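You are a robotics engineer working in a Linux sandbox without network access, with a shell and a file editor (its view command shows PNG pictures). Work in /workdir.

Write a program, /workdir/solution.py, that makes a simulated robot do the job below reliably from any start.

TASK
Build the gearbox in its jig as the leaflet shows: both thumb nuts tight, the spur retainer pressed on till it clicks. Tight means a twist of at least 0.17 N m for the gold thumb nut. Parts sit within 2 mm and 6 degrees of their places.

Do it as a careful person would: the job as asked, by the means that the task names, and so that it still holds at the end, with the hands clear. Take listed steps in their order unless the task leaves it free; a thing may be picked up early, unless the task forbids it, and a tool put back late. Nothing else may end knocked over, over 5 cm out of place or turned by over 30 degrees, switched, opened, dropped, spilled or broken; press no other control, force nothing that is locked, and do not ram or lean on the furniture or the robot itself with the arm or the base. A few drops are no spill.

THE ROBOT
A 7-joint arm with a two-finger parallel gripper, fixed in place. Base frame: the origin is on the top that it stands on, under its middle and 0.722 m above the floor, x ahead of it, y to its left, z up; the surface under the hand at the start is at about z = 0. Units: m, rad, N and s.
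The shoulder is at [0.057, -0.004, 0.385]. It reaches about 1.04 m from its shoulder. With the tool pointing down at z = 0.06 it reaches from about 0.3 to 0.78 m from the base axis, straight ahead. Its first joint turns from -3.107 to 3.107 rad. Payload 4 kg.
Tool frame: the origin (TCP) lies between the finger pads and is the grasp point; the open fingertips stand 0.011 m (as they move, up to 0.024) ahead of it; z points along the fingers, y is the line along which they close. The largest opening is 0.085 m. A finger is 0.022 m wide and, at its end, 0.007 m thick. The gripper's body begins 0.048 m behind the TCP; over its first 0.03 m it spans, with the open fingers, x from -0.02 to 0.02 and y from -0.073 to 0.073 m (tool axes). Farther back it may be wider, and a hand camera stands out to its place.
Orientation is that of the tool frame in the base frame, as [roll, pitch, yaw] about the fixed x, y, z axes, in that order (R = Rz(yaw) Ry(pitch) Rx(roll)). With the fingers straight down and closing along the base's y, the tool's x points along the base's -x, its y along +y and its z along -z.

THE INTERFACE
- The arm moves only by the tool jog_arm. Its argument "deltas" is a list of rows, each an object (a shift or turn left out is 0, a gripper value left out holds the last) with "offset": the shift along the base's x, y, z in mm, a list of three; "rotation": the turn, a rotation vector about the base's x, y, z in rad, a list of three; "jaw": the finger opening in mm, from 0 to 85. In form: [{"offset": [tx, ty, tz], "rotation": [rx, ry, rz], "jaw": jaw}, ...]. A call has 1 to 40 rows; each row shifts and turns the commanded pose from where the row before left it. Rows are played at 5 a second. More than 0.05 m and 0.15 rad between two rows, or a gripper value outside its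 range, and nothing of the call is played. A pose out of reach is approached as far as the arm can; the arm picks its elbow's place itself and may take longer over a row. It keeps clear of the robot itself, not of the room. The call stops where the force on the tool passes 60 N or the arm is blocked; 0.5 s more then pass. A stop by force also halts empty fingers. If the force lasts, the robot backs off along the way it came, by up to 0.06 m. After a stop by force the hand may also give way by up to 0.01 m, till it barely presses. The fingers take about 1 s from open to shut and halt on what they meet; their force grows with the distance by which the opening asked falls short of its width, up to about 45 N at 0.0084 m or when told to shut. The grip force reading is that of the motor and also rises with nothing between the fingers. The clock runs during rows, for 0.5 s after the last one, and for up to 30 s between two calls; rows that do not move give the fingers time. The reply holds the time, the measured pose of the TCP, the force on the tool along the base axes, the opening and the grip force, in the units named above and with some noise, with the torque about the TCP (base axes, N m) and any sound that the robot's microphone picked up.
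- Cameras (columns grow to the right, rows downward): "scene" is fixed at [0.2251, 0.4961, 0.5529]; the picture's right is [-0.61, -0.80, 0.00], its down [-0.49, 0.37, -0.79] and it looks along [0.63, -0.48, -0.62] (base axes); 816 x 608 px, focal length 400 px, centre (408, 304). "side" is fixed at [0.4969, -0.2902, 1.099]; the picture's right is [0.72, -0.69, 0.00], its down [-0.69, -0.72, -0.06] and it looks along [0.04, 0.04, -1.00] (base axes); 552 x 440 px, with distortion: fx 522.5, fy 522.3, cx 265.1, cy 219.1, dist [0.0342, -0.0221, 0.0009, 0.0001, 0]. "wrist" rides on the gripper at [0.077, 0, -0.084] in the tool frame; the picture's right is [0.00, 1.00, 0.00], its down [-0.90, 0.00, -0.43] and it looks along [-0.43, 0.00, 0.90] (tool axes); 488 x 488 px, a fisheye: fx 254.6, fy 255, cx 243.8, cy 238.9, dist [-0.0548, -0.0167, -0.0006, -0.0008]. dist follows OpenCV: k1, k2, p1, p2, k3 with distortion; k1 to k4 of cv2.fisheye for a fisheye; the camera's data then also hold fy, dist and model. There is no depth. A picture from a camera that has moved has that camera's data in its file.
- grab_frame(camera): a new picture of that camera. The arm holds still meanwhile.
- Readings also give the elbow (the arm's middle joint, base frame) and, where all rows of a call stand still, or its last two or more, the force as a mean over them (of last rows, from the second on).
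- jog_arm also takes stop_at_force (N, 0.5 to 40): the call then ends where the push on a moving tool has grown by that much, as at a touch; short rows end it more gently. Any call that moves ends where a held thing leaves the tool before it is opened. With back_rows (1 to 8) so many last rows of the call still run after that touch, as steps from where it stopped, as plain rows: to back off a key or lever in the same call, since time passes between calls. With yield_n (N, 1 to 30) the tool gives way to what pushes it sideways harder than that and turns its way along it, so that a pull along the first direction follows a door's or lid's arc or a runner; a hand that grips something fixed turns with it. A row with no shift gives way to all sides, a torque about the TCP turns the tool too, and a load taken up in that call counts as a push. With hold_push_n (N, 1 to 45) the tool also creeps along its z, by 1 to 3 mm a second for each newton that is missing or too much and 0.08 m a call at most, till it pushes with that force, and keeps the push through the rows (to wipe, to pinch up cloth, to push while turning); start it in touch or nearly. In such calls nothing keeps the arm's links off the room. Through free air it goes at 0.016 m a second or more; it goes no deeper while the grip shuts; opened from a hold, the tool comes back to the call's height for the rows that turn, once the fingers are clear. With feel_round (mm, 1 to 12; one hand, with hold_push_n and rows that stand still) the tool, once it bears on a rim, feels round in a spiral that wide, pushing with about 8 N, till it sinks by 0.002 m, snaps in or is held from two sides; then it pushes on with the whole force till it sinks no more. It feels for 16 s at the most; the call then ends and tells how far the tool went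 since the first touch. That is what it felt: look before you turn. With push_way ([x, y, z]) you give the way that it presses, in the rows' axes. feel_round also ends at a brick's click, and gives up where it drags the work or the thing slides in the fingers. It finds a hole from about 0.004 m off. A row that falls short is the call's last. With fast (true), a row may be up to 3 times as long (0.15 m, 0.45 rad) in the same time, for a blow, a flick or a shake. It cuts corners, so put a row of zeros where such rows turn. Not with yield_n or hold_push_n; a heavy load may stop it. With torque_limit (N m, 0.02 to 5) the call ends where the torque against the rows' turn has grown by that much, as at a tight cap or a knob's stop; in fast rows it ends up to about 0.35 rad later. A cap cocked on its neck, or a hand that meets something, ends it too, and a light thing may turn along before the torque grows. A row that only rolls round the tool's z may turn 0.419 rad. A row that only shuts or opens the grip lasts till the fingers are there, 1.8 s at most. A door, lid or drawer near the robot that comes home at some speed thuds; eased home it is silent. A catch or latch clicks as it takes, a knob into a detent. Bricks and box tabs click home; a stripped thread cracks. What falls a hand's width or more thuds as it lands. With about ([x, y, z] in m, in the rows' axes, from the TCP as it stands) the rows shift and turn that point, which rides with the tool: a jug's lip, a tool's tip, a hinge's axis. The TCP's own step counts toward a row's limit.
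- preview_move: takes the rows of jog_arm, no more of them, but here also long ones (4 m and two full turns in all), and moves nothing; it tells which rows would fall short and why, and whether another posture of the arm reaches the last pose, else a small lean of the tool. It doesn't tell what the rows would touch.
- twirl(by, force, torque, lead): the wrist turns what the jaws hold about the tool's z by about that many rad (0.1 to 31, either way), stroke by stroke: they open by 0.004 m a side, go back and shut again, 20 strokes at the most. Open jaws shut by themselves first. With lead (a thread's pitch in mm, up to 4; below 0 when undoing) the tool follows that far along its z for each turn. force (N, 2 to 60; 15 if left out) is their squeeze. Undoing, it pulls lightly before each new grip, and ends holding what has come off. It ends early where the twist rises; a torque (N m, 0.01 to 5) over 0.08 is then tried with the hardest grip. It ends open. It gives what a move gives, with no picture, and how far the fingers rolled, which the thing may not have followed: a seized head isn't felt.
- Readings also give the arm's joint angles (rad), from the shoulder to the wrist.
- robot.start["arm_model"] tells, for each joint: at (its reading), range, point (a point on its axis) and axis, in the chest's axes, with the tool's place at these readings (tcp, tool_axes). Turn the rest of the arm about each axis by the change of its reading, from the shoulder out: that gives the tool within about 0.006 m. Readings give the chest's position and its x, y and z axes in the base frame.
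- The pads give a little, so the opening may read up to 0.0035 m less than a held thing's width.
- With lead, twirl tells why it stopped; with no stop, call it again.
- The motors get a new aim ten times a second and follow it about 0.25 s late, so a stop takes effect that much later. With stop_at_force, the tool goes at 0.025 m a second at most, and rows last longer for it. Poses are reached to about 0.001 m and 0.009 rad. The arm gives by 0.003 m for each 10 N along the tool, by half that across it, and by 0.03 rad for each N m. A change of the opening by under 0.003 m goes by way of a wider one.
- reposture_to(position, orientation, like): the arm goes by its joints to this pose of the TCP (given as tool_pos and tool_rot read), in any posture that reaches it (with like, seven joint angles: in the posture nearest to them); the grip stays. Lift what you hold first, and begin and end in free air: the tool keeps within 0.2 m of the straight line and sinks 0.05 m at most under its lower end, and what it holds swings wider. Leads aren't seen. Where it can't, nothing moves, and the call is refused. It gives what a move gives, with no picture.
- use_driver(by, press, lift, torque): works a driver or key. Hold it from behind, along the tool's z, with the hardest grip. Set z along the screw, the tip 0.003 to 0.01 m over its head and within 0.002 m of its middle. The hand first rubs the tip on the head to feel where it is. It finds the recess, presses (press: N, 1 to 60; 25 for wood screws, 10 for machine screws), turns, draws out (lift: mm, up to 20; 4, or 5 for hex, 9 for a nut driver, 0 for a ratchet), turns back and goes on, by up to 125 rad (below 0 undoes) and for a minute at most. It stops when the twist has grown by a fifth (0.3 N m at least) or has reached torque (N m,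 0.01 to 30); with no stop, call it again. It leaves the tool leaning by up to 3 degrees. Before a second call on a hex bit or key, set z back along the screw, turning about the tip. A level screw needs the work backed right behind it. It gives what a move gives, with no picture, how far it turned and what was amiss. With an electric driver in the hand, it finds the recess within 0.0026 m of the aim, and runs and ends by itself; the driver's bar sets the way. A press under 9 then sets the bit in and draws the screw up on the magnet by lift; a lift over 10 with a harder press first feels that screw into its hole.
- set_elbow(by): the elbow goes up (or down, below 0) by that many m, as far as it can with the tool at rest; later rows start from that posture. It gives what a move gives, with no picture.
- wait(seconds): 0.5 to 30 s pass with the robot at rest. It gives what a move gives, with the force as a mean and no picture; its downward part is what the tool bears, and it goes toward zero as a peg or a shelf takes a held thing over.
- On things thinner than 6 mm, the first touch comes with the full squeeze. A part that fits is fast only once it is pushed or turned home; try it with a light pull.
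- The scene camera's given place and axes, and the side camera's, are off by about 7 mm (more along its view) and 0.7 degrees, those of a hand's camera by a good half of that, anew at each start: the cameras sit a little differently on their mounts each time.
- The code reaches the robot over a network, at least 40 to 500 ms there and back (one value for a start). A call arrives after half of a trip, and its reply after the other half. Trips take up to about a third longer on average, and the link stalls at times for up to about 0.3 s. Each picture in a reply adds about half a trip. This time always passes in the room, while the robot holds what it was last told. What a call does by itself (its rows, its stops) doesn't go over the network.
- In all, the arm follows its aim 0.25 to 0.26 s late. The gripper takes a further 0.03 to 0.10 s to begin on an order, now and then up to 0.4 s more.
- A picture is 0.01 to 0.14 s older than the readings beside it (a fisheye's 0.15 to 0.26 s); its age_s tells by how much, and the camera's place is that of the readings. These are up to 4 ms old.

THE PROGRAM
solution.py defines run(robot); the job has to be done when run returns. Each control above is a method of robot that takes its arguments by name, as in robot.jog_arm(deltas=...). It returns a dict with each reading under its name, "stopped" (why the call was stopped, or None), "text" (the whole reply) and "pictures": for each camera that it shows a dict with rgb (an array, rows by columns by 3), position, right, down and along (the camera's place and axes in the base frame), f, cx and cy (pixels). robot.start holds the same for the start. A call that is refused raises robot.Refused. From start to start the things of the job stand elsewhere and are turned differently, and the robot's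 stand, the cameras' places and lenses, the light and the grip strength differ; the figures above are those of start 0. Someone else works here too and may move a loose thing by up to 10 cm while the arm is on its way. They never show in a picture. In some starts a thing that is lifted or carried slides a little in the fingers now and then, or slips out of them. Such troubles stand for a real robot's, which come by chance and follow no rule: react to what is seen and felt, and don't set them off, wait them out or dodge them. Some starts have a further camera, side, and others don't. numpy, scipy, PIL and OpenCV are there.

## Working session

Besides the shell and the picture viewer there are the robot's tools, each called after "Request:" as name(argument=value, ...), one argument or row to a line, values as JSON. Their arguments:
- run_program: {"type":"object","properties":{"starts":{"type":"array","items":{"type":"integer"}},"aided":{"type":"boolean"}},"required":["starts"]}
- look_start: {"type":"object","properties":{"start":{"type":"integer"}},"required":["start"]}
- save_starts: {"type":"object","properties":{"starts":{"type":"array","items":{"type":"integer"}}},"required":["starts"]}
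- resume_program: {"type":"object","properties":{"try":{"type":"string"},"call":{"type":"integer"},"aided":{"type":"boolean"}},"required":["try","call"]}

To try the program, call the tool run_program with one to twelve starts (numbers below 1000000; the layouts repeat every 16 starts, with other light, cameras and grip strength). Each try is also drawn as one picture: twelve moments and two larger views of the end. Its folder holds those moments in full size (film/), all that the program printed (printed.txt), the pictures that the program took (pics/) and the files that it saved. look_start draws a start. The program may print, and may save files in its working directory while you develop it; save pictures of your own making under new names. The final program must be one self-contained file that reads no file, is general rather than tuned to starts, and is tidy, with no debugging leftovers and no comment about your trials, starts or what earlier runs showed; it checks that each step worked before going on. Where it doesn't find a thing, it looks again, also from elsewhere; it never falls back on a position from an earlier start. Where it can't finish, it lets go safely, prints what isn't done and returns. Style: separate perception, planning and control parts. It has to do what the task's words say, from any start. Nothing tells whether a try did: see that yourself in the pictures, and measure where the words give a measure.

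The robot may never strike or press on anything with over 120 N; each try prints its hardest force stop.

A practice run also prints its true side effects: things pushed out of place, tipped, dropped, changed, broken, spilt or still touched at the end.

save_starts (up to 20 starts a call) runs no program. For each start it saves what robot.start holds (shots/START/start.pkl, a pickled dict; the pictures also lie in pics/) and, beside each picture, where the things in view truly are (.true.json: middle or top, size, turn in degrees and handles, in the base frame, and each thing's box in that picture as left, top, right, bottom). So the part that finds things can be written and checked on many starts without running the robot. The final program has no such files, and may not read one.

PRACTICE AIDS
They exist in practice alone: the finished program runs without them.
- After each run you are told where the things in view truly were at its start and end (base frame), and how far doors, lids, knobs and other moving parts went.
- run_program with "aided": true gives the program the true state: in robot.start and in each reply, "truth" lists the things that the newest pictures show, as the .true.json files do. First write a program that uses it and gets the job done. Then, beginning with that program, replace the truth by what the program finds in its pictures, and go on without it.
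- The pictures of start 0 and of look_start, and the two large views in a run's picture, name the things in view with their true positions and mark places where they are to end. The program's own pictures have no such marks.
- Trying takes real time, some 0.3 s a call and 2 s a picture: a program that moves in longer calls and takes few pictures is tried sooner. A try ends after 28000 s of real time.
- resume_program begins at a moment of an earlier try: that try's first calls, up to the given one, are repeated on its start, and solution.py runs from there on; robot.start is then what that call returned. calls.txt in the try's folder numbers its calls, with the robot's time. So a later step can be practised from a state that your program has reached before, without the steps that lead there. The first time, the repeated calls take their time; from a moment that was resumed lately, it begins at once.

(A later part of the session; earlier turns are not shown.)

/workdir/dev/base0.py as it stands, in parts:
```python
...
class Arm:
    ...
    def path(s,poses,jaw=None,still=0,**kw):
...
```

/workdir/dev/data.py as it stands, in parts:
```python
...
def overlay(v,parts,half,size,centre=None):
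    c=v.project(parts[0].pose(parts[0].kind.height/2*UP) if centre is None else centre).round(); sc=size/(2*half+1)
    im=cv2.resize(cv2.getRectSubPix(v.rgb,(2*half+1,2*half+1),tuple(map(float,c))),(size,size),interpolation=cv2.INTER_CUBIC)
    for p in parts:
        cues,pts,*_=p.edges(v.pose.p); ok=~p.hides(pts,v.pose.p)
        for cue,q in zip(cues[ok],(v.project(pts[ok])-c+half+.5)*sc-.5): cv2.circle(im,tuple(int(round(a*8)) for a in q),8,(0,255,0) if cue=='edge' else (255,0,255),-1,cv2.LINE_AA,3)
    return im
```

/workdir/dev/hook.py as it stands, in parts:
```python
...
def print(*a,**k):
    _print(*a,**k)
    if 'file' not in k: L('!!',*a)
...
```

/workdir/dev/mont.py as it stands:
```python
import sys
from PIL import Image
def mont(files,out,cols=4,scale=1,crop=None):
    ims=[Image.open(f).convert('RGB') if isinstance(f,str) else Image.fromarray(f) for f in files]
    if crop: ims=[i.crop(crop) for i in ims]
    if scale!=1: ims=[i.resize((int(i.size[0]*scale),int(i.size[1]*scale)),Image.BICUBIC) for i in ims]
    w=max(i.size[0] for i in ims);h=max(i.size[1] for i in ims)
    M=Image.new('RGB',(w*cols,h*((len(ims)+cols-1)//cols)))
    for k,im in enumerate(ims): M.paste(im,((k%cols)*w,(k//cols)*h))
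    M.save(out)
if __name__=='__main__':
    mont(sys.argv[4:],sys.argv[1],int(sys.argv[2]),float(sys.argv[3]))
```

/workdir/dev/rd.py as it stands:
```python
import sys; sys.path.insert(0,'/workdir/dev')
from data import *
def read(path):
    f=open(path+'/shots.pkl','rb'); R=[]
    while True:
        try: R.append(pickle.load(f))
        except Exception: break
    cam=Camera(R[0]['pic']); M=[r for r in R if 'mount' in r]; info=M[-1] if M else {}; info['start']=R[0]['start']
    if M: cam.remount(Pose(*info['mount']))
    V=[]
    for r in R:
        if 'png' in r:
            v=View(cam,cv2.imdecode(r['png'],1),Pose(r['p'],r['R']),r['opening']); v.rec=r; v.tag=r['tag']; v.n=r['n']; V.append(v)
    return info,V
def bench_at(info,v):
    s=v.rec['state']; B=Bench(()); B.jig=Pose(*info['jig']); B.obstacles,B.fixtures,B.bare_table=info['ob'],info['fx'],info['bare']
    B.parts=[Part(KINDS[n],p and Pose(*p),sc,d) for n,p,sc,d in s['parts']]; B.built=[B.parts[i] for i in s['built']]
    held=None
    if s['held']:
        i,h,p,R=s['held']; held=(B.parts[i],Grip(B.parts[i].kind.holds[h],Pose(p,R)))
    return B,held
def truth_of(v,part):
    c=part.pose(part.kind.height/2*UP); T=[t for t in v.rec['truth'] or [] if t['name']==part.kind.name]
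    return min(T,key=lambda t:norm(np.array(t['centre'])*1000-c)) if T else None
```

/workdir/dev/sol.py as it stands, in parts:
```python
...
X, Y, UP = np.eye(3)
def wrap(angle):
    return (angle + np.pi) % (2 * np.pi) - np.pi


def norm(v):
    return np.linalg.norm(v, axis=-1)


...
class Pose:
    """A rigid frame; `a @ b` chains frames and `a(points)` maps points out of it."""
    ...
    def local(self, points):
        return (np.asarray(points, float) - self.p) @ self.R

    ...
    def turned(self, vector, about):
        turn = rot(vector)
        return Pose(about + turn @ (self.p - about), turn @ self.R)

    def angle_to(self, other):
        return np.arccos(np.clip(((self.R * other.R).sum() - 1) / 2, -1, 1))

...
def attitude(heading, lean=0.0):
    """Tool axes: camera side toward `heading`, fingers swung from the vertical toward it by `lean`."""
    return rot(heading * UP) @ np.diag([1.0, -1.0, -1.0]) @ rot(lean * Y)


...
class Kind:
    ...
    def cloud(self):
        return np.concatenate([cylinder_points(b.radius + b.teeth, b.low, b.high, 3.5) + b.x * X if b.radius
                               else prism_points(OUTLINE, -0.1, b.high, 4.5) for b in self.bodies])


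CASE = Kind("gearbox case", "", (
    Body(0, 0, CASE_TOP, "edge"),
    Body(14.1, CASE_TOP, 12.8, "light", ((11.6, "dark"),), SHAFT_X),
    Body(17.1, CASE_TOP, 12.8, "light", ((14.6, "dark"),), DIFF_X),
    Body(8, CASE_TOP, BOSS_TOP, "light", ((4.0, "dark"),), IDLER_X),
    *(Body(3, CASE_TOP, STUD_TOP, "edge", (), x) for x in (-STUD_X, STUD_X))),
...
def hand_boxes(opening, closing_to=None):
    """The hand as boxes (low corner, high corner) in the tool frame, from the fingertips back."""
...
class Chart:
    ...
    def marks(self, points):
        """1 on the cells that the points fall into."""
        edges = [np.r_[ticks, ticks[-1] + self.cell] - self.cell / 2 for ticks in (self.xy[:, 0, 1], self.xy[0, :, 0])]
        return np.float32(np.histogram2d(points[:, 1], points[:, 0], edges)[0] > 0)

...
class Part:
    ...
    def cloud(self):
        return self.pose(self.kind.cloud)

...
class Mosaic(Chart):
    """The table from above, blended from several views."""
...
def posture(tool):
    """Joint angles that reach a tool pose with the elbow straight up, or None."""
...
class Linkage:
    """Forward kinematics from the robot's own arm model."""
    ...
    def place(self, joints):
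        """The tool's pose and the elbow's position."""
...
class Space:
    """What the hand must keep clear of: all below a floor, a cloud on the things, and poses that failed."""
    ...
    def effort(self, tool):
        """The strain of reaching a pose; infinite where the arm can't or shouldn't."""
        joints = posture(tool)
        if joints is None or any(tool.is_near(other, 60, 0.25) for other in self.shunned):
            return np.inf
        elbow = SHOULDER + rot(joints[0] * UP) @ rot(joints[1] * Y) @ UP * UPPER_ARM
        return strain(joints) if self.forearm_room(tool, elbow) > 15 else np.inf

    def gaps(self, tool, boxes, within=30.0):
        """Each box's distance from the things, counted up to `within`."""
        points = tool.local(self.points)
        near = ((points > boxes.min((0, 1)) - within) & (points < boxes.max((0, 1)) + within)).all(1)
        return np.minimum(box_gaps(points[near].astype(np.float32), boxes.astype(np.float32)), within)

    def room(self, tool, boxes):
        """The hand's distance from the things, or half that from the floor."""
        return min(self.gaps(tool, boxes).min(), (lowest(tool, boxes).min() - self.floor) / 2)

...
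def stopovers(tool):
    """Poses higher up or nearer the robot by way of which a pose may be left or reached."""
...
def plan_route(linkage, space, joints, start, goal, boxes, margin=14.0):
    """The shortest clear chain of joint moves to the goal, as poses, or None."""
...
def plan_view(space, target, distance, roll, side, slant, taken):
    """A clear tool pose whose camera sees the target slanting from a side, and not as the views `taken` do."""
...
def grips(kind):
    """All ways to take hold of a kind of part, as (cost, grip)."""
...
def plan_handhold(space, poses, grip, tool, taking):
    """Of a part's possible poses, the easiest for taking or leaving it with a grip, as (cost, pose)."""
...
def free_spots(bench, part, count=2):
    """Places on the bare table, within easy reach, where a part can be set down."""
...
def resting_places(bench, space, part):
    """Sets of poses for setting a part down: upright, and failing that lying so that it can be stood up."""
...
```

```bash
cd /workdir; for s in 0 2 14 19 27 28 31; do echo "-- $s"; grep -h "twirl" runs/015_start$s/log.txt | sed 's/the twist at the wrist rose to the torque asked for/TQ/g; s/fingers rolled//' | cut -c1-170; done; grep -c . runs/015_start25/calls.txt; sed -n '400,412p' runs/015_start25/calls.txt; tail -5 runs/015_start10/calls.txt
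```

```text
-- 0
 739.2   >> twirl : 14.661 / strokes: 6 F [0.1, -0.5, -1.2] q7 -1.03->-2.73 moved [-0.8  0.4 -2. ] None
 802.2   >> twirl : 15.708 / strokes: 6 F [0.3, 0.5, -0.7] q7 -2.74->-2.72 moved [-0.5 -1.9 -2.5] None
 879.1   >> twirl : 7.418 / strokes: 5 / stopped: TQ F [0.3, -0.3, -0.8] q7 -2.72->-0.33 moved [ 0.8 -0.6 -1. ] TQ
1086.9   >> twirl : 17.279 / strokes: 7 F [-0.1, 0.4, 0.2] q7 -2.09->-2.87 moved [-0.4 -0.1 -1.9] None
1162.7   >> twirl : 15.708 / strokes: 6 F [0.0, 0.4, -0.8] q7 -2.88->-2.84 moved [-0.5  0.5 -2.7] None
1238.9   >> twirl : 5.166 / strokes: 4 / stopped: TQ F [0.4, 0.2, 0.3] q7 -2.86->-1.28 moved [ 0.6  0.  -1.4] TQ
-- 2
 621.8   >> twirl : 16.057 / strokes: 6 F [0.2, 0.1, -0.2] q7 0.53->-2.74 moved [-1.1  0.5 -1.8] None
 688.0   >> twirl : 15.708 / strokes: 6 F [0.6, -0.2, -0.7] q7 -2.76->-2.76 moved [-0.6  0.4 -1.7] None
 762.2   >> twirl : 8.081 / strokes: 6 F [-0.4, 0.1, -0.1] q7 -2.76->-0.50 moved [-3.6  2.5 -1.7] None
 828.0   >> twirl : 11.868 / strokes: 6 F [0.3, 1.0, 0.1] q7 -0.51->-3.06 moved [-2.8  1.   0.2] None
 892.4   >> twirl : 9.076 / strokes: 6 F [0.2, -0.2, 0.4] q7 -3.06->-2.82 moved [-1.1  0.8 -0.1] None
 958.4   >> twirl : 4.084 / strokes: 5 / stopped: TQ F [0.0, -0.2, 0.8] q7 -2.83->-0.31 moved [-1.   0.3  0. ] TQ
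1132.7   >> twirl : 14.835 / strokes: 6 F [0.5, 0.5, -0.2] q7 -1.19->-2.83 moved [ 0.1  0.5 -1.7] None
1195.6   >> twirl : 15.708 / strokes: 6 F [-0.2, -0.1, 0.4] q7 -2.84->-2.80 moved [ 0.   0.1 -1.9] None
1269.5   >> twirl : 9.634 / strokes: 9 / stopped: TQ F [-0.5, 0.8, 0.7] q7 -2.81->-1.18 moved [ 1.  -0.4  1.4] TQ
-- 14
 530.7   >> twirl : 17.802 / strokes: 6 F [0.0, -0.2, -0.5] q7 1.92->-2.88 moved [ 0.   0.5 -2.9] None
 597.8   >> twirl : 15.533 / strokes: 6 F [0.4, 0.3, -0.2] q7 -2.88->-2.72 moved [ 0.3 -0.1 -2. ] None
 669.9   >> twirl : 4.712 / strokes: 4 / stopped: TQ F [-0.5, 0.5, -0.8] q7 -2.73->-0.50 moved [-0.3 -0.5 -1. ] TQ
 771.3   >> twirl : 15.708 / strokes: 6 F [0.4, -0.4, -0.2] q7 -0.50->-2.88 moved [-0.5  1.1 -2.1] None
 833.7   >> twirl : 15.708 / strokes: 6 F [-0.4, -0.2, 0.5] q7 -2.86->-2.87 moved [-0.2 -0.5 -3.9] None
 908.0   >> twirl : 6.51 / strokes: 5 / stopped: TQ F [-0.5, -0.3, -0.6] q7 -2.88->-0.79 moved [-0.3  0.6 -0.9] TQ
-- 19
 732.9   >> twirl : 16.232 / strokes: 6 F [0.2, -0.1, -0.4] q7 0.54->-2.72 moved [ 0.4  0.8 -2.6] None
 796.7   >> twirl : 15.708 / strokes: 6 F [0.1, -0.1, 0.7] q7 -2.72->-2.73 moved [ 0.7  0.4 -2.1] None
 869.7   >> twirl : 6.51 / strokes: 5 / stopped: TQ F [0.0, -1.0, 0.3] q7 -2.72->-0.30 moved [-0.1  1.1 -1. ] TQ
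1044.2   >> twirl : 14.835 / strokes: 6 F [-0.3, 0.1, 0.5] q7 -1.18->-2.68 moved [ 0.4 -0.1 -2. ] None
1106.4   >> twirl : 15.882 / strokes: 6 F [-1.2, 0.2, -0.3] q7 -2.68->-2.81 moved [ 0.2 -0.2 -2.3] None
1178.7   >> twirl : 7.418 / strokes: 5 / stopped: TQ F [-0.7, 0.0, 0.4] q7 -2.84->-0.46 moved [ 0.5  0.2 -1.1] TQ
-- 27
 670.6   >> twirl : 16.057 / strokes: 6 F [-0.7, -0.1, 0.5] q7 0.53->-2.69 moved [-0.8  0.4 -2.8] None
 734.4   >> twirl : 15.708 / strokes: 6 F [0.5, 0.7, 0.5] q7 -2.69->-2.69 moved [-1.  -0.9 -2.3] None
 807.8   >> twirl : 7.295 / strokes: 5 / stopped: TQ F [-0.2, -1.0, 1.0] q7 -2.70->-1.38 moved [-1.6  1.1 -1.1] TQ
 972.7   >> twirl : 13.963 / strokes: 5 F [-0.3, -0.5, -0.4] q7 -2.09->-2.82 moved [-2.2 -0.1 -2.4] None
1034.9   >> twirl : 15.708 / strokes: 6 F [0.0, -0.1, -0.8] q7 -2.84->-2.82 moved [-0.8  0.2 -2.9] None
1110.5   >> twirl : 11.205 / strokes: 7 F [0.2, -1.0, -0.1] q7 -2.81->-0.80 moved [-1.2 -0.3 -1.5] None
1191.5   >> twirl : 11.868 / strokes: 5 F [-0.6, 0.5, 0.2] q7 -0.81->-2.85 moved [-1.1 -0.1  0.9] None
1254.2   >> twirl : 11.188 / strokes: 6 / stopped: TQ F [0.5, -0.5, -0.6] q7 -2.85->-1.91 moved [-0.7  0.7  0.6] TQ
-- 28
 641.8   >> twirl : 16.232 / strokes: 6 F [0.5, 0.2, 0.2] q7 0.53->-2.69 moved [-0.3 -0.8 -3. ] None
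 706.7   >> twirl : 15.708 / strokes: 6 F [-0.2, 0.0, 0.6] q7 -2.68->-2.69 moved [ 0.8  0.1 -3.1] None
 778.9   >> twirl : 6.301 / strokes: 5 / stopped: TQ F [-0.9, -0.2, 0.2] q7 -2.69->-0.04 moved [-1.1 -0.8 -0.5] TQ
 946.9   >> twirl : 15.01 / strokes: 6 F [0.1, -0.4, 0.6] q7 -1.18->-2.80 moved [ 0.8  1.3 -0.7] None
1010.7   >> twirl : 15.708 / strokes: 6 F [-0.4, -0.1, 0.6] q7 -2.81->-2.79 moved [ 0.4  1.2 -2.8] None
1086.2   >> twirl : 7.418 / strokes: 5 / stopped: TQ F [0.8, 0.2, 0.1] q7 -2.79->-0.58 moved [ 0.8  2.4 -0.9] TQ
-- 31
 608.3   >> twirl : 17.977 / strokes: 6 F [-0.2, -0.3, -0.1] q7 2.12->-2.74 moved [ 2.  -0.4 -2.4] None
 674.4   >> twirl : 15.708 / strokes: 6 F [-0.4, -0.4, -0.4] q7 -2.75->-2.75 moved [ 0.3  0.  -1.9] None
 747.9   >> twirl : 4.259 / strokes: 4 / stopped: TQ F [-0.6, 0.9, -1.2] q7 -2.76->-0.56 moved [ 0.2  0.9 -0.4] TQ
 890.0   >> twirl : 14.137 / strokes: 6 F [-0.6, 0.3, 0.9] q7 -2.10->-2.77 moved [-0.2 -1.2 -1.2] None
 951.3   >> twirl : 15.708 / strokes: 6 F [-0.2, 0.2, 0.0] q7 -2.78->-2.77 moved [-0.4  1.  -2.1] None
1024.4   >> twirl : 7.854 / strokes: 5 / stopped: TQ F [0.4, 0.2, -0.6] q7 -2.75->-0.90 moved [-0.7  0.7  0. ] TQ
668
400 701.3 s jog_arm
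401 702.3 s jog_arm
402 765.9 s twirl
403 767.0 s jog_arm
404 768.0 s jog_arm
405 840.0 s twirl
406 841.0 s jog_arm
407 842.1 s jog_arm
408 906.6 s twirl
409 907.6 s jog_arm
410 908.8 s jog_arm
411 909.9 s jog_arm
412 910.9 s jog_arm
67 135.0 s wait
68 135.1 s grab_frame
69 137.2 s reposture_to
70 143.8 s reposture_to
71 144.9 s jog_arm
```

View /workdir/runs/015_start10/film.png

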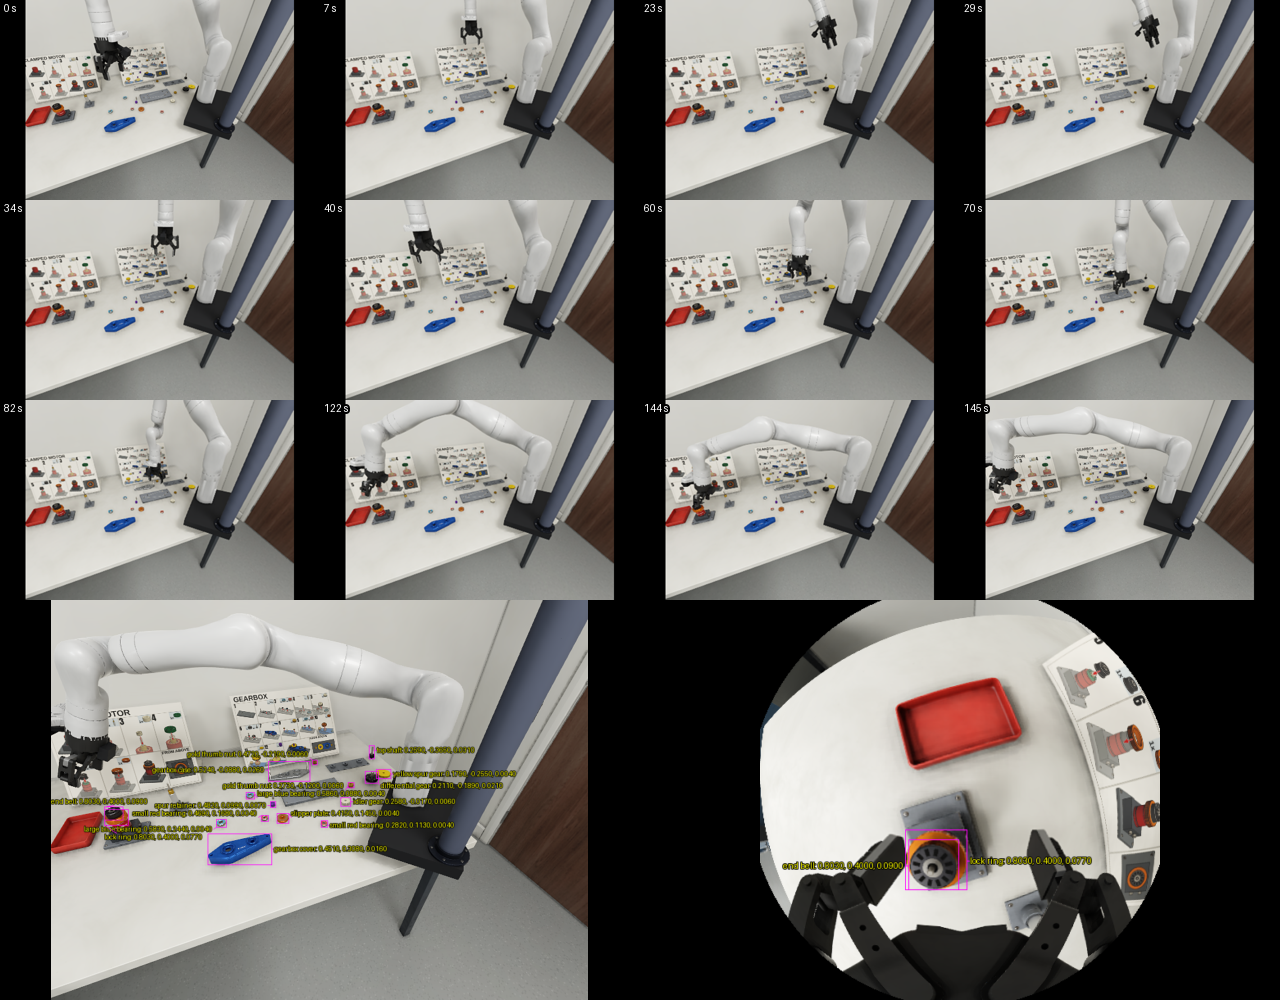

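```bash
cd /workdir; cat dev/data.py; cat > tmp/t50.py <<'EOF'
import sys; sys.path.insert(0,'/workdir/dev')
from rd import *
info,V=read('runs/015_start10')
for v in V[-4:]: print(v.n,v.tag,v.rec['t'],v.tool.p,np.degrees(np.pi-v.tool.tilt),posture(v.tool))
for p in V[-1].rec['state']['parts']: print(p[0],None if p[1] is None else p[1][0].round(),round(p[2],2))
ob=info['ob']; print(len(ob),ob[norm(ob[:,:2]-[803,400])<80].round()[::10])
EOF
python3 tmp/t50.py; cat tmp/t10.py
```

```text
import sys,pickle,time,glob; sys.path.insert(0,'/workdir/dev')
from sol import *
from mont import mont
np.set_printoptions(precision=2,suppress=True,linewidth=200)
def load(path):
    info,log=pickle.load(open(path+'/shots.pkl','rb')); cam=Camera(info['pic']); cam.remount(Pose(*info['mount']))
    V=[]
    for l in log:
        v=View(cam,l['rgb'],Pose(l['p'],l['R']),l['opening']); v.tag=l['tag']; v.rec=l; V.append(v)
    return info,Pose(*info['jig']),V
def crop(v,P,half,scale):
    u,w=v.project(np.array(P,float)); im=cv2.getRectSubPix(v.rgb,(2*half+1,2*half+1),(float(round(u)),float(round(w))))
    return cv2.resize(im,None,fx=scale,fy=scale,interpolation=cv2.INTER_CUBIC)
RUNS=['runs/010_start0']+[f'runs/011_start{s}' for s in (1,2,3,5,6,7,9,10,11,13,14)]
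KINDS={k.name:k for k in (CASE,COVER,BLUE_BEARING,RED_BEARING,PIN,IDLER,DIFF,SHAFT,NUT,SLIPPER,SPUR,RETAINER)}
def overlay(v,parts,half,size,centre=None):
    c=v.project(parts[0].pose(parts[0].kind.height/2*UP) if centre is None else centre).round(); sc=size/(2*half+1)
    im=cv2.resize(cv2.getRectSubPix(v.rgb,(2*half+1,2*half+1),tuple(map(float,c))),(size,size),interpolation=cv2.INTER_CUBIC)
    for p in parts:
        cues,pts,*_=p.edges(v.pose.p); ok=~p.hides(pts,v.pose.p)
        for cue,q in zip(cues[ok],(v.project(pts[ok])-c+half+.5)*sc-.5): cv2.circle(im,tuple(int(round(a*8)) for a in q),8,(0,255,0) if cue=='edge' else (255,0,255),-1,cv2.LINE_AA,3)
    return im
17 calibrate<map_bench<run<run<<module><_ru 82.7 [417.9 -79.9  96.7] 0.20584388794782846 [-0.22  0.7   0.    2.13 -0.    0.31  1.75]
18 calibrate<map_bench<run<run<<module><_ru 85.6 [387.8 -79.1 192. ] 0.20584388794782846 [-0.24  0.42  0.    2.16 -0.    0.56  1.76]
19 inspect<search<take_stock<map_bench<run< 124.4 [847.3 386.8 107.5] 30.02362831307982 [ 0.46  1.42  0.    0.39 -0.    0.81 -0.  ]
20 inspect<search<take_stock<map_bench<run< 135.0 [842.9 427.8 109.3] 45.03485201378208 [0.66 1.46 0.   0.44 0.76 0.75 1.97]
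gearbox case [523. -88.   0.] 0.46
large blue bearing [586.  88.   0.] 0.44
small red bearing [469. 167.   0.] 0.43
idler pin [289. 108.   0.] 0.38
idler gear [258. -17.   0.] 0.57
differential gear [ 211. -189.    0.] 0.35
top shaft [ 260. -364.    0.] 0.47
gearbox cover [450. 308.   0.] 0.46
gold thumb nut [ 473. -219.    0.] 0.67
gold thumb nut [ 274. -120.    0.] 0.66
large blue bearing [582. 244.   0.] 0.36
small red bearing [921. 423.   0.] 0.17
slipper plate [415. 145.   0.] 0.53
yellow spur gear [ 179. -256.    0.] 0.65
spur retainer [482.  99.   0.] 0.5
3528 []
import sys; sys.path.insert(0,'dev')
from data import *
for r in RUNS:
    info,jig,V=load(r); t0=time.time()
    pairs=[(v,V[i+1]) for i,v in enumerate(V) if v.tag=='survey']; S=[v for v in V if v.tag in('survey','cal')]
    B=Bench((COVER,SPUR,SLIPPER,BLUE_BEARING,BLUE_BEARING,RED_BEARING,RED_BEARING,RETAINER,NUT,NUT,DIFF,SHAFT,CASE,IDLER,PIN))
    B.obstacles=find_obstacles(pairs); M=Mosaic(S,B.obstacles,jig.p,500); B.fixtures=joined([find_rack(M,jig),jig(prism_points(JIG_PLATE,-12,0,4))]); o=[]
    for part in B.parts:
        kind=part.kind; T=[np.array(t['centre'])*1000 for t in info['truth'] if t['name']==kind.name]
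        F=B.sightings(part,M,S)
        if F: part.pose=F[0].pose
        o.append(kind.name.split()[-2][:3]+kind.name.split()[-1][:2]+' '+' '.join('%d%s%s'%(f.score*100,'t' if f.pose.tilt>.01 else '','' if min(norm((f.pose(kind.height/2*UP)-c)[:2]) for c in T)<12 else 'x') for f in F[:2]))
    print(r[-2:],'|'.join(o),'%.0fs'%(time.time()-t0))
```

```bash
cd /workdir; cat dev/mont.py; cat > tmp/t51.py <<'EOF'
import sys; sys.path.insert(0,'/workdir/dev')
from rd import *
ims=[]
for s in (10,20):
    info,V=read(f'runs/015_start{s}'); jig=Pose(*info['jig'])
    S=[v for v in V if v.tag.startswith('stereo')][::2]+[v for v in V if v.tag.startswith('calib')]
    M=Mosaic(S,info['ob'],jig.p,540)
    im=np.uint8(np.clip(M.image*200,0,255))
    for P,c in ((info['ob'],(255,0,255)),(info['fx'],(0,255,0))): im[M.marks(P[::3])>0]=c
    ims.append(cv2.resize(im[::-1],None,fx=1.4,fy=1.4))
cv2.imwrite('tmp/a.png',np.hstack(ims)[...,::-1])
cv2.imwrite('tmp/b.png',np.hstack([V[i].rgb for i in (45,46,57)])[...,::-1])
EOF
python3 tmp/t51.py; grep inspect runs/015_start20/log.txt | head -14 | cut -c1-200
```

```text
import sys
from PIL import Image
def mont(files,out,cols=4,scale=1,crop=None):
    ims=[Image.open(f).convert('RGB') if isinstance(f,str) else Image.fromarray(f) for f in files]
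    if crop: ims=[i.crop(crop) for i in ims]
    if scale!=1: ims=[i.resize((int(i.size[0]*scale),int(i.size[1]*scale)),Image.BICUBIC) for i in ims]
    w=max(i.size[0] for i in ims);h=max(i.size[1] for i in ims)
    M=Image.new('RGB',(w*cols,h*((len(ims)+cols-1)//cols)))
    for k,im in enumerate(ims): M.paste(im,((k%cols)*w,(k//cols)*h))
    M.save(out)
if __name__=='__main__':
    mont(sys.argv[4:],sys.argv[1],int(sys.argv[2]),float(sys.argv[3]))
 127.5  inspect #20 small red bearing False guess [ 89.8 436.8   4. ] 0.00 | small red bearing s0.14 at [ 76. 424.  11.] tilt 90 ERR [-275.  357.    7.] ttilt 0
 127.5  inspect #20 small red bearing False guess [ 995.  -612.9   11. ] 0.15 | small red bearing s0.14 at [ 76. 424.  11.] tilt 90 ERR [-275.  357.    7.] ttilt 0
 127.5  inspect #20 small red bearing False guess [ 897.9 -597.5    4. ] 0.14 | small red bearing s0.14 at [ 76. 424.  11.] tilt 90 ERR [-275.  357.    7.] ttilt 0
 127.5  inspect #20 small red bearing False guess [ 851.4 -645.7    4. ] 0.13 | small red bearing s0.14 at [ 76. 424.  11.] tilt 90 ERR [-275.  357.    7.] ttilt 0
 215.9  inspect #34 small red bearing True guess [ 493.3 -193.     4. ] 0.54 | small red bearing s0.62 at [ 492.5 -193.1    4. ] tilt 0 ERR [-0.5 -0.1  0. ] ttilt 0
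 226.9  inspect #36 differential gear True guess [650.2 -60.   14. ] 0.00 | differential gear s0.51 at [649.5 -59.3  21. ] tilt 0 ERR [-0.5 -0.3  0. ] ttilt 0
 242.7  inspect #38 top shaft True guess [ 426.6 -161.9   14. ] 0.00 | top shaft s0.56 at [ 427.2 -162.7   30.8] tilt 0 ERR [ 0.2  0.3 -0.2] ttilt 0
 258.0  inspect #40 gearbox case True guess [560.8  56.    4.5] 0.00 | gearbox case s0.50 at [560.4  56.2  25.5] tilt 0 ERR [-0.6  0.2 -0.5] ttilt 0 dyaw 0.2
 270.8  inspect #42 idler gear True guess [ 704.9 -337.6    6. ] 0.00 | idler gear s0.56 at [ 705.1 -337.     6. ] tilt 0 ERR [ 0.1 -0.   0. ] ttilt 0
 281.2  inspect #44 idler pin False guess [ 497.4 -184.6   11. ] 0.00 | idler pin s-0.09 at [ 490.7 -193.6   10.7] tilt 0 ERR [-359.3  -48.6   -0.3] ttilt 0
 294.3  inspect #46 idler pin True guess [ 710.8 -109.9   11. ] 0.39 | idler pin s0.54 at [ 712.3 -106.9    6.2] tilt 31 ERR [-137.7   38.1   -4.8] ttilt 0
 463.2  inspect #59 idler pin True guess [ 712.3 -107.1    6.5] 0.00 | idler pin s0.52 at [ 712.1 -106.9    6.2] tilt 31 ERR [-137.9   38.1   -4.8] ttilt 0
 490.6  inspect #62 idler pin True guess [ 712.  -107.     6.5] 0.00 | idler pin s0.50 at [ 713.2 -105.8    3.9] tilt 31 ERR [-136.8   39.2   -7.1] ttilt 0
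 507.4  inspect #65 idler pin True guess [ 713.1 -106.     4.2] 0.00 | idler pin s0.54 at [ 713.1 -105.8    3.9] tilt 31 ERR [-136.9   39.2   -7.1] ttilt 0
```

View /workdir/tmp/a.png

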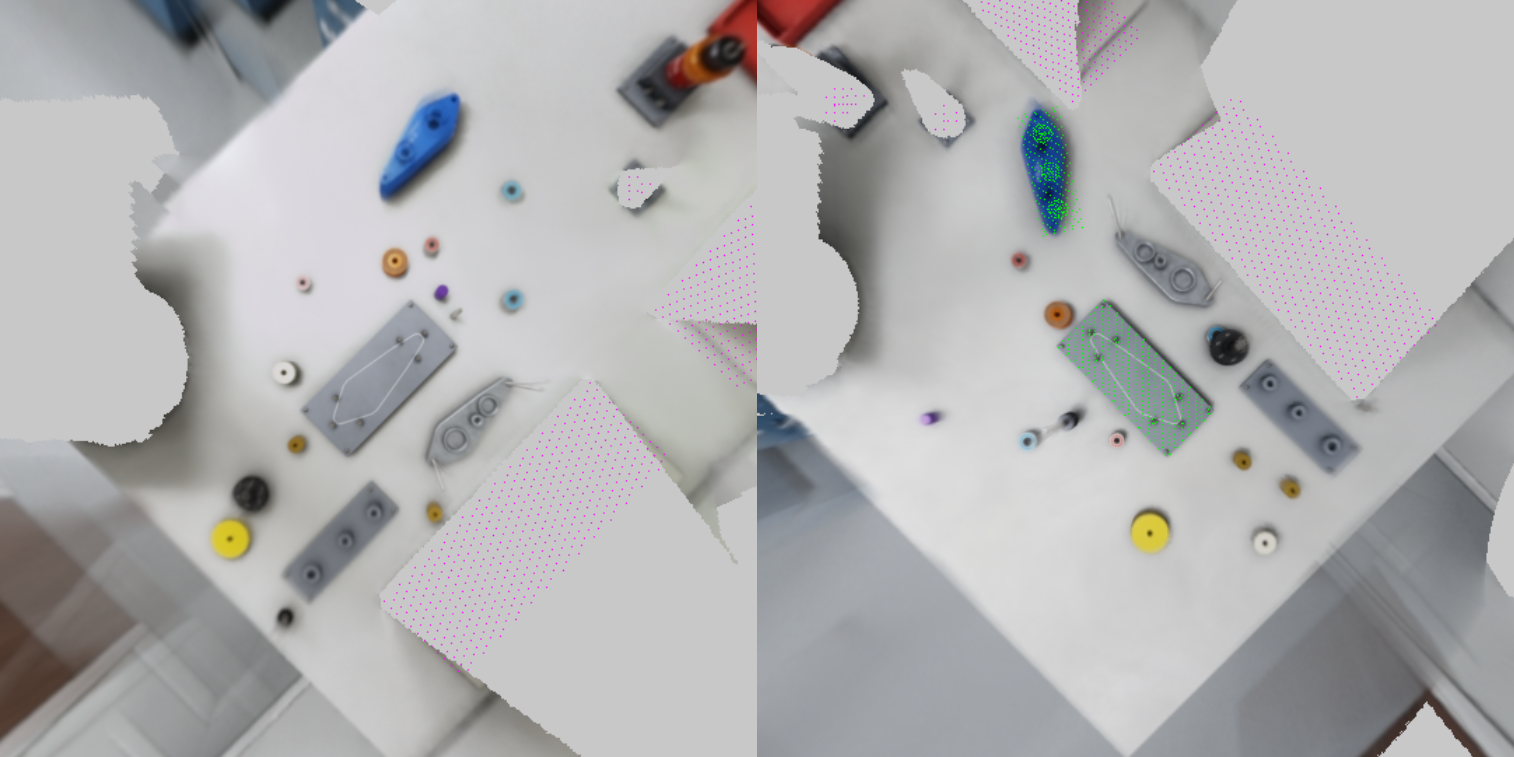

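View /workdir/tmp/b.png

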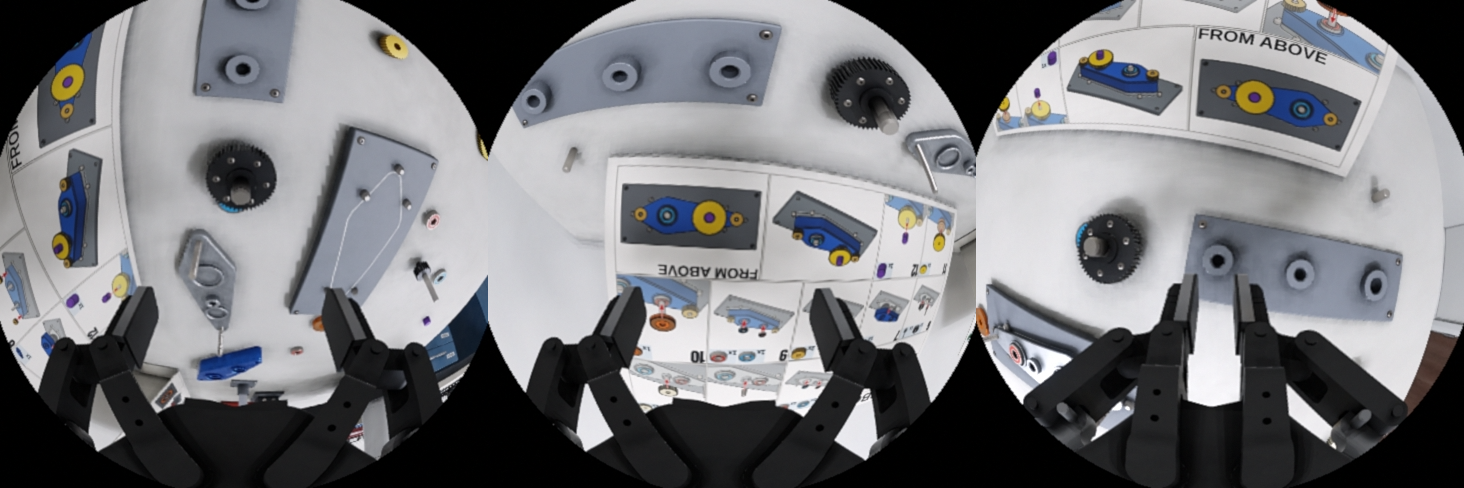

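```bash
cd /workdir; cat > tmp/t52.py <<'EOF'
import sys; sys.path.insert(0,'/workdir/dev')
from rd import *
import re
for r in sorted(glob.glob('runs/01[45]_start*')):
    info,V=read(r); log=open(r+'/log.txt').read(); g=re.findall(r'grasp True 22 [\d.]+ ([\d.]+)',log); out=[]
    seen={}
    for v in V:
        T=v.rec['truth'] or []; c=[t for t in T if t['name']=='gearbox case']
        for t in T:
            if t['name']=='gold thumb nut' and .05<t['centre'][2]<.062 and c:
                side=np.sign(Pose(*info['jig']).local(np.array(t['centre'])*1000)[0]); e=(round(t['centre'][2]*1000),t['yaw']-c[0]['yaw'])
                if seen.setdefault(side,[e])[-1]!=e: seen[side].append(e)
    print(r[5:],'grip',g[-1:] ,[[(z,int(np.degrees(wrap(np.radians(s[0][1]-y))).round())) for z,y in s[:4]] for s in seen.values()])
print(T[0])
EOF
python3 tmp/t52.py; for f in runs/01[2-5]_start*/log.txt; do grep -B4 "slipped out" $f | grep -E "grasp|SLID|slipped" | cut -c1-110 | tr '\n' '|' | sed "s/fingers|/\n/g; s/  */ /g"; done
```

```text
014_start0 grip ['44.7'] [[(60, 0), (58, -142)]]
014_start1 grip ['39.9'] [[(60, 0), (54, 18), (54, 19), (54, 18)], [(60, 0), (57, -133), (54, 26)]]
014_start10 grip ['29.0'] []
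014_start11 grip ['30.1'] [[(60, 0), (54, 23), (54, 24), (54, 23)], [(60, 0), (54, 36)]]
014_start13 grip ['28.7'] [[(60, 0), (54, 24), (54, 25), (54, 24)], [(60, 0), (54, 24), (54, 23), (54, 24)]]
014_start14 grip ['25.5'] []
014_start2 grip ['24.8'] [[(60, 0), (58, -158)]]
014_start3 grip ['22.9'] [[(60, 0), (54, 35), (54, 36), (54, 35)], [(60, 0), (54, 25), (54, 24)]]
014_start5 grip ['34.8'] [[(60, 0), (54, 43), (54, 44), (54, 43)], [(60, 0), (54, 24)]]
014_start6 grip ['21.6'] [[(60, 0), (54, 22)], [(60, 0), (54, 48)]]
014_start7 grip ['33.1'] []
014_start9 grip ['43.7'] [[(60, 0), (54, 33), (54, 32)], [(60, 0), (54, 23)]]
015_start0 grip ['44.9'] [[(60, 0), (54, 26), (54, 25)], [(60, 0), (54, 42), (54, 41)]]
015_start10 grip [] []
015_start14 grip ['25.6'] [[(60, 0), (54, 24), (54, 23), (54, 24)], [(60, 0), (54, 23)]]
015_start19 grip ['27.0'] [[(60, 0), (54, 57)], [(60, 0), (54, 23)]]
015_start2 grip ['24.3'] [[(60, 0), (54, 30), (54, 29)], [(60, 0), (54, 21)]]
015_start20 grip ['38.1'] []
015_start24 grip [] []
015_start25 grip ['25.8'] [[(60, 0), (54, 24)], [(60, 0), (54, 27)]]
015_start27 grip ['23.9'] [[(60, 0), (54, 35), (54, 36), (54, 35)], [(60, 0), (54, 27), (54, 28)]]
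015_start28 grip ['36.0'] [[(60, 0), (54, 41), (54, 42)], [(60, 0), (54, 39)]]
015_start31 grip ['34.5'] [[(60, 0), (54, 26)], [(60, 0), (54, 24)]]
015_start7 grip ['32.7'] []
{'name': 'gearbox case', 'centre': [0.44, 0.294, 0.038], 'size': [0.172, 0.059, 0.051], 'yaw': -1.0, 'tilt': 0, 'foot_top_z': [0.012, 0.063]}
1087.2 grasp True 12 12.2 31.7 F [-0.1 0.1 0.2]|1088.9 !! differential gear: it slipped out of the 
1129.5 grasp True 12 11.6 31.6 F [0. 0.3 0.4]|1131.2 !! differential gear: it slipped out of the 
 381.1 grasp True 12 12.1 43.3 F [-0.2 -0.1 0. ]| 385.1 !! differential gear: it slipped out of the 
1048.4 grasp True 22 22.0 35.5 F [ 0.2 0.1 -0.2]|1051.1 SLID reposture_to t 1053.3 [-55. -95. 61.4] tilt 0 open 0.1|1053.3 !! small red bearing: it slipped out of the 
1037.2 grasp True 22 22.2 26.1 F [ 0. 0.1 -0.1]|1038.6 SLID reposture_to t 1039.7 [ 1. -1.5 67.5] tilt 1 open 20.9|1039.7 SLID reposture_to t 1040.9 [ 3.5 -20.6 8.2] tilt 0 open 0.0|1040.9 !! small red bearing: it slipped out of the 
 399.6 grasp True 12 12.0 26.8 F [0.2 0.1 0.3]| 403.6 SLID reposture_to t 406.4 [ 19.7 -106.7 35.2] tilt 0 open 0.0| 406.4 !! differential gear: it slipped out of the 
 535.4 grasp True 8 7.6 26.2 F [-0. 0.1 -0. ]| 535.4 SLID jog_arm t 536.8 [-22.4 -1.8 38.9] tilt 1 open 0.0| 536.8 !! top shaft: it slipped out of the 
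 564.5 grasp True 8 7.9 26.5 F [ 0.1 -0.2 0.1]| 564.5 SLID jog_arm t 565.9 [-25. -0.6 38.1] tilt 2 open 0.0| 565.9 !! top shaft: it slipped out of the 
 953.9 grasp True 22 21.8 26.6 F [-0.1 0.1 0.2]| 955.3 SLID reposture_to t 957.9 [ 6.6 -0.4 48.8] tilt 0 open 0.0| 957.9 !! gold thumb nut: it slipped out of the 
 225.0 grasp True 16 16.0 30.3 F [-0.1 0.1 0.2]| 226.7 SLID reposture_to t 228.9 [-20.7 -71.5 36. ] tilt 17 open 0.0| 228.9 !! gearbox case: it slipped out of the 
1178.9 grasp True 28 27.6 35.7 F [0. 0. 0.]|1180.3 SLID reposture_to t 1182.7 [ 2.3 31.7 57.8] tilt 0 open 0.0|1182.7 !! large blue bearing: it slipped out of the 
 269.0 grasp True 22 21.3 32.7 F [-0.2 -0.1 0.1]| 270.4 SLID reposture_to t 272.0 [ -4.9 111.2 38.3] tilt 83 open 0.0| 272.0 !! small red bearing: it slipped out of the 
```

```bash
cd /workdir; grep -A8 "151[0-9].* twirl" runs/015_start25/calls.txt; cat > tmp/t53.py <<'EOF'
import sys; sys.path.insert(0,'/workdir/dev')
from rd import *
info,V=read('runs/015_start25'); v=V[72]; B,_=bench_at(info,V[71]); print(v.tag,v.rec['t'],v.tool.p)
for p in B.parts: print(p.kind.name,p.pose and p.pose.p)
B,_=bench_at(info,V[72])
sp=Space(B.cloud()); t=np.array([294.5,336,61.2])
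pose=plan_view(sp,t,139,-3.06,0,0,()); print(pose and (pose.p,posture(pose)))
EOF
python3 tmp/t53.py; ls runs/015_start25/film
```

```text
507 1516.2 s twirl
508 1517.6 s jog_arm
509 1524.7 s reposture_to
510 1526.6 s reposture_to
511 1527.8 s wait
512 1528.0 s grab_frame
513 1531.0 s reposture_to
514 1532.2 s wait
515 1532.3 s grab_frame
sweeps<search<build_in<run<run<<module>< 1527.8 [251.4 366.8 240. ]
gearbox case [294.58 259.59  12.  ]
large blue bearing [163.63 196.93   0.  ]
small red bearing [295.19 293.58  21.  ]
idler pin [294.71 266.59  21.  ]
idler gear [294.71 266.59  29.  ]
differential gear [293.99 226.59  21.  ]
top shaft [295.19 293.58  21.  ]
gearbox cover [294.58 259.59  21.  ]
gold thumb nut [293.2 182.6  48. ]
gold thumb nut [294.8  337.17  54.  ]
large blue bearing [293.99 226.59  21.  ]
small red bearing [138.69 417.41   0.  ]
slipper plate [224.26  60.76   0.  ]
yellow spur gear [251.84 -64.85   0.  ]
spur retainer [192.82 379.51   0.  ]
(array([261.85, 405.74, 116.2 ]), array([ 1.11,  0.75,  0.  ,  1.83, -0.  ,  0.56, -2.24]))
00_0s.png
01_41s.png
02_133s.png
03_196s.png
04_276s.png
05_382s.png
06_533s.png
07_840s.png
08_1218s.png
09_1442s.png
10_1692s.png
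11_1900s.png
```

```bash
cd /workdir; cat >> tmp/t53.py <<'EOF'
B,_=bench_at(info,V[71]); sp=Space(B.cloud()); lk=Linkage(info['start'])
tool=Pose([294.8,337,48+28.5+45],attitude(0)); q=posture(tool); tool=tool.turned((-3.06-q[6])*UP,tool.p); q[6]=-3.06
print(q,lk.place(q)[0].p,tool.p,lk.place(q)[0].angle_to(tool),posture(tool))
boxes=hand_boxes(32)
print(sp.room(tool,boxes),sp.room(pose,boxes),plan_route(lk,sp,q,tool,pose,boxes))
print([(sp.effort(p),round(sp.room(p,boxes))) for p in stopovers(tool)+stopovers(pose)])
EOF
python3 tmp/t53.py | tail -3
```

```text
[ 0.96  0.69  0.    1.98 -0.    0.48 -3.06] [293.57 337.67 121.73] [294.8 337.  121.5] 0.0 None
27.356323 30.0 [<sol.Pose object at 0x7f4bc1bb42f0>]
[(inf, 30), (inf, 30), (inf, 30), (inf, 30), (inf, 30), (inf, 30), (inf, 30), (np.float64(0.0647393805558494), 30), (np.float64(0.0647393805558494), 30), (np.float64(0.0647393805558494), 30), (np.float64(0.0647393805558494), 30), (np.float64(0.0647393805558494), 30), (np.float64(0.0647393805558494), 30), (np.float64(0.0647393805558494), 30)]
```

```bash
cd /workdir; cat > tmp/t54.py <<'EOF'
import sys; sys.path.insert(0,'/workdir/dev')
from rd import *
info,V=read('runs/015_start24'); B,_=bench_at(info,V[50]); B.gearbox=B.jig
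part=B.parts[0]; print(part.pose.p,np.degrees(part.pose.tilt),part.pose.axis, B.jig.local(part.pose.p),len(B.bare_table))
sp=Space(B.cloud(part)); tool=V[50].tool
print([len(g) for g in resting_places(B,sp,part)],free_spots(B,part))
n=0
for cost,g in sorted(grips(CASE),key=lambda o:o[0])[:400]:
    c,p=plan_handhold(sp,[part.pose],g,tool,True)
    if p is not None: n+=1; n<5 and print(cost,g.hold.width,np.degrees(g.lean),c)
print(n,len(grips(CASE)))
g=sorted(grips(CASE),key=lambda o:o[0])[0][1]; h=part.pose@g.pose; print(posture(h),sp.effort(h),sp.gaps(h,hand_boxes(26,16)))
mont([V[i].rgb for i in (30,31,48)]+[overlay(V[49],[part],150,488)],'tmp/a.png',4)
EOF
python3 tmp/t54.py
```

```text
[420.12 259.28   7.1 ] 15.310744654618796 [0.   0.26 0.96] [-20.79  64.05  -4.9 ] 501
[0] []
0.5 16 0.0 0.2940533612910961
0.5000000000000001 16 0.0 0.6677594122227086
0.7588190451025207 16 0.0 0.3591280582680795
0.7588190451025207 16 8.537736462515939e-07 0.6933170578425253
246 374
[ 0.78  0.99  0.    1.67  0.29  0.7  -1.17] 0.0 [ 9.98 27.05 16.98 30.   30.   30.   30.   30.   30.   30.   30.   30.   30.   30.   30.   30.   30.   30.  ]
```

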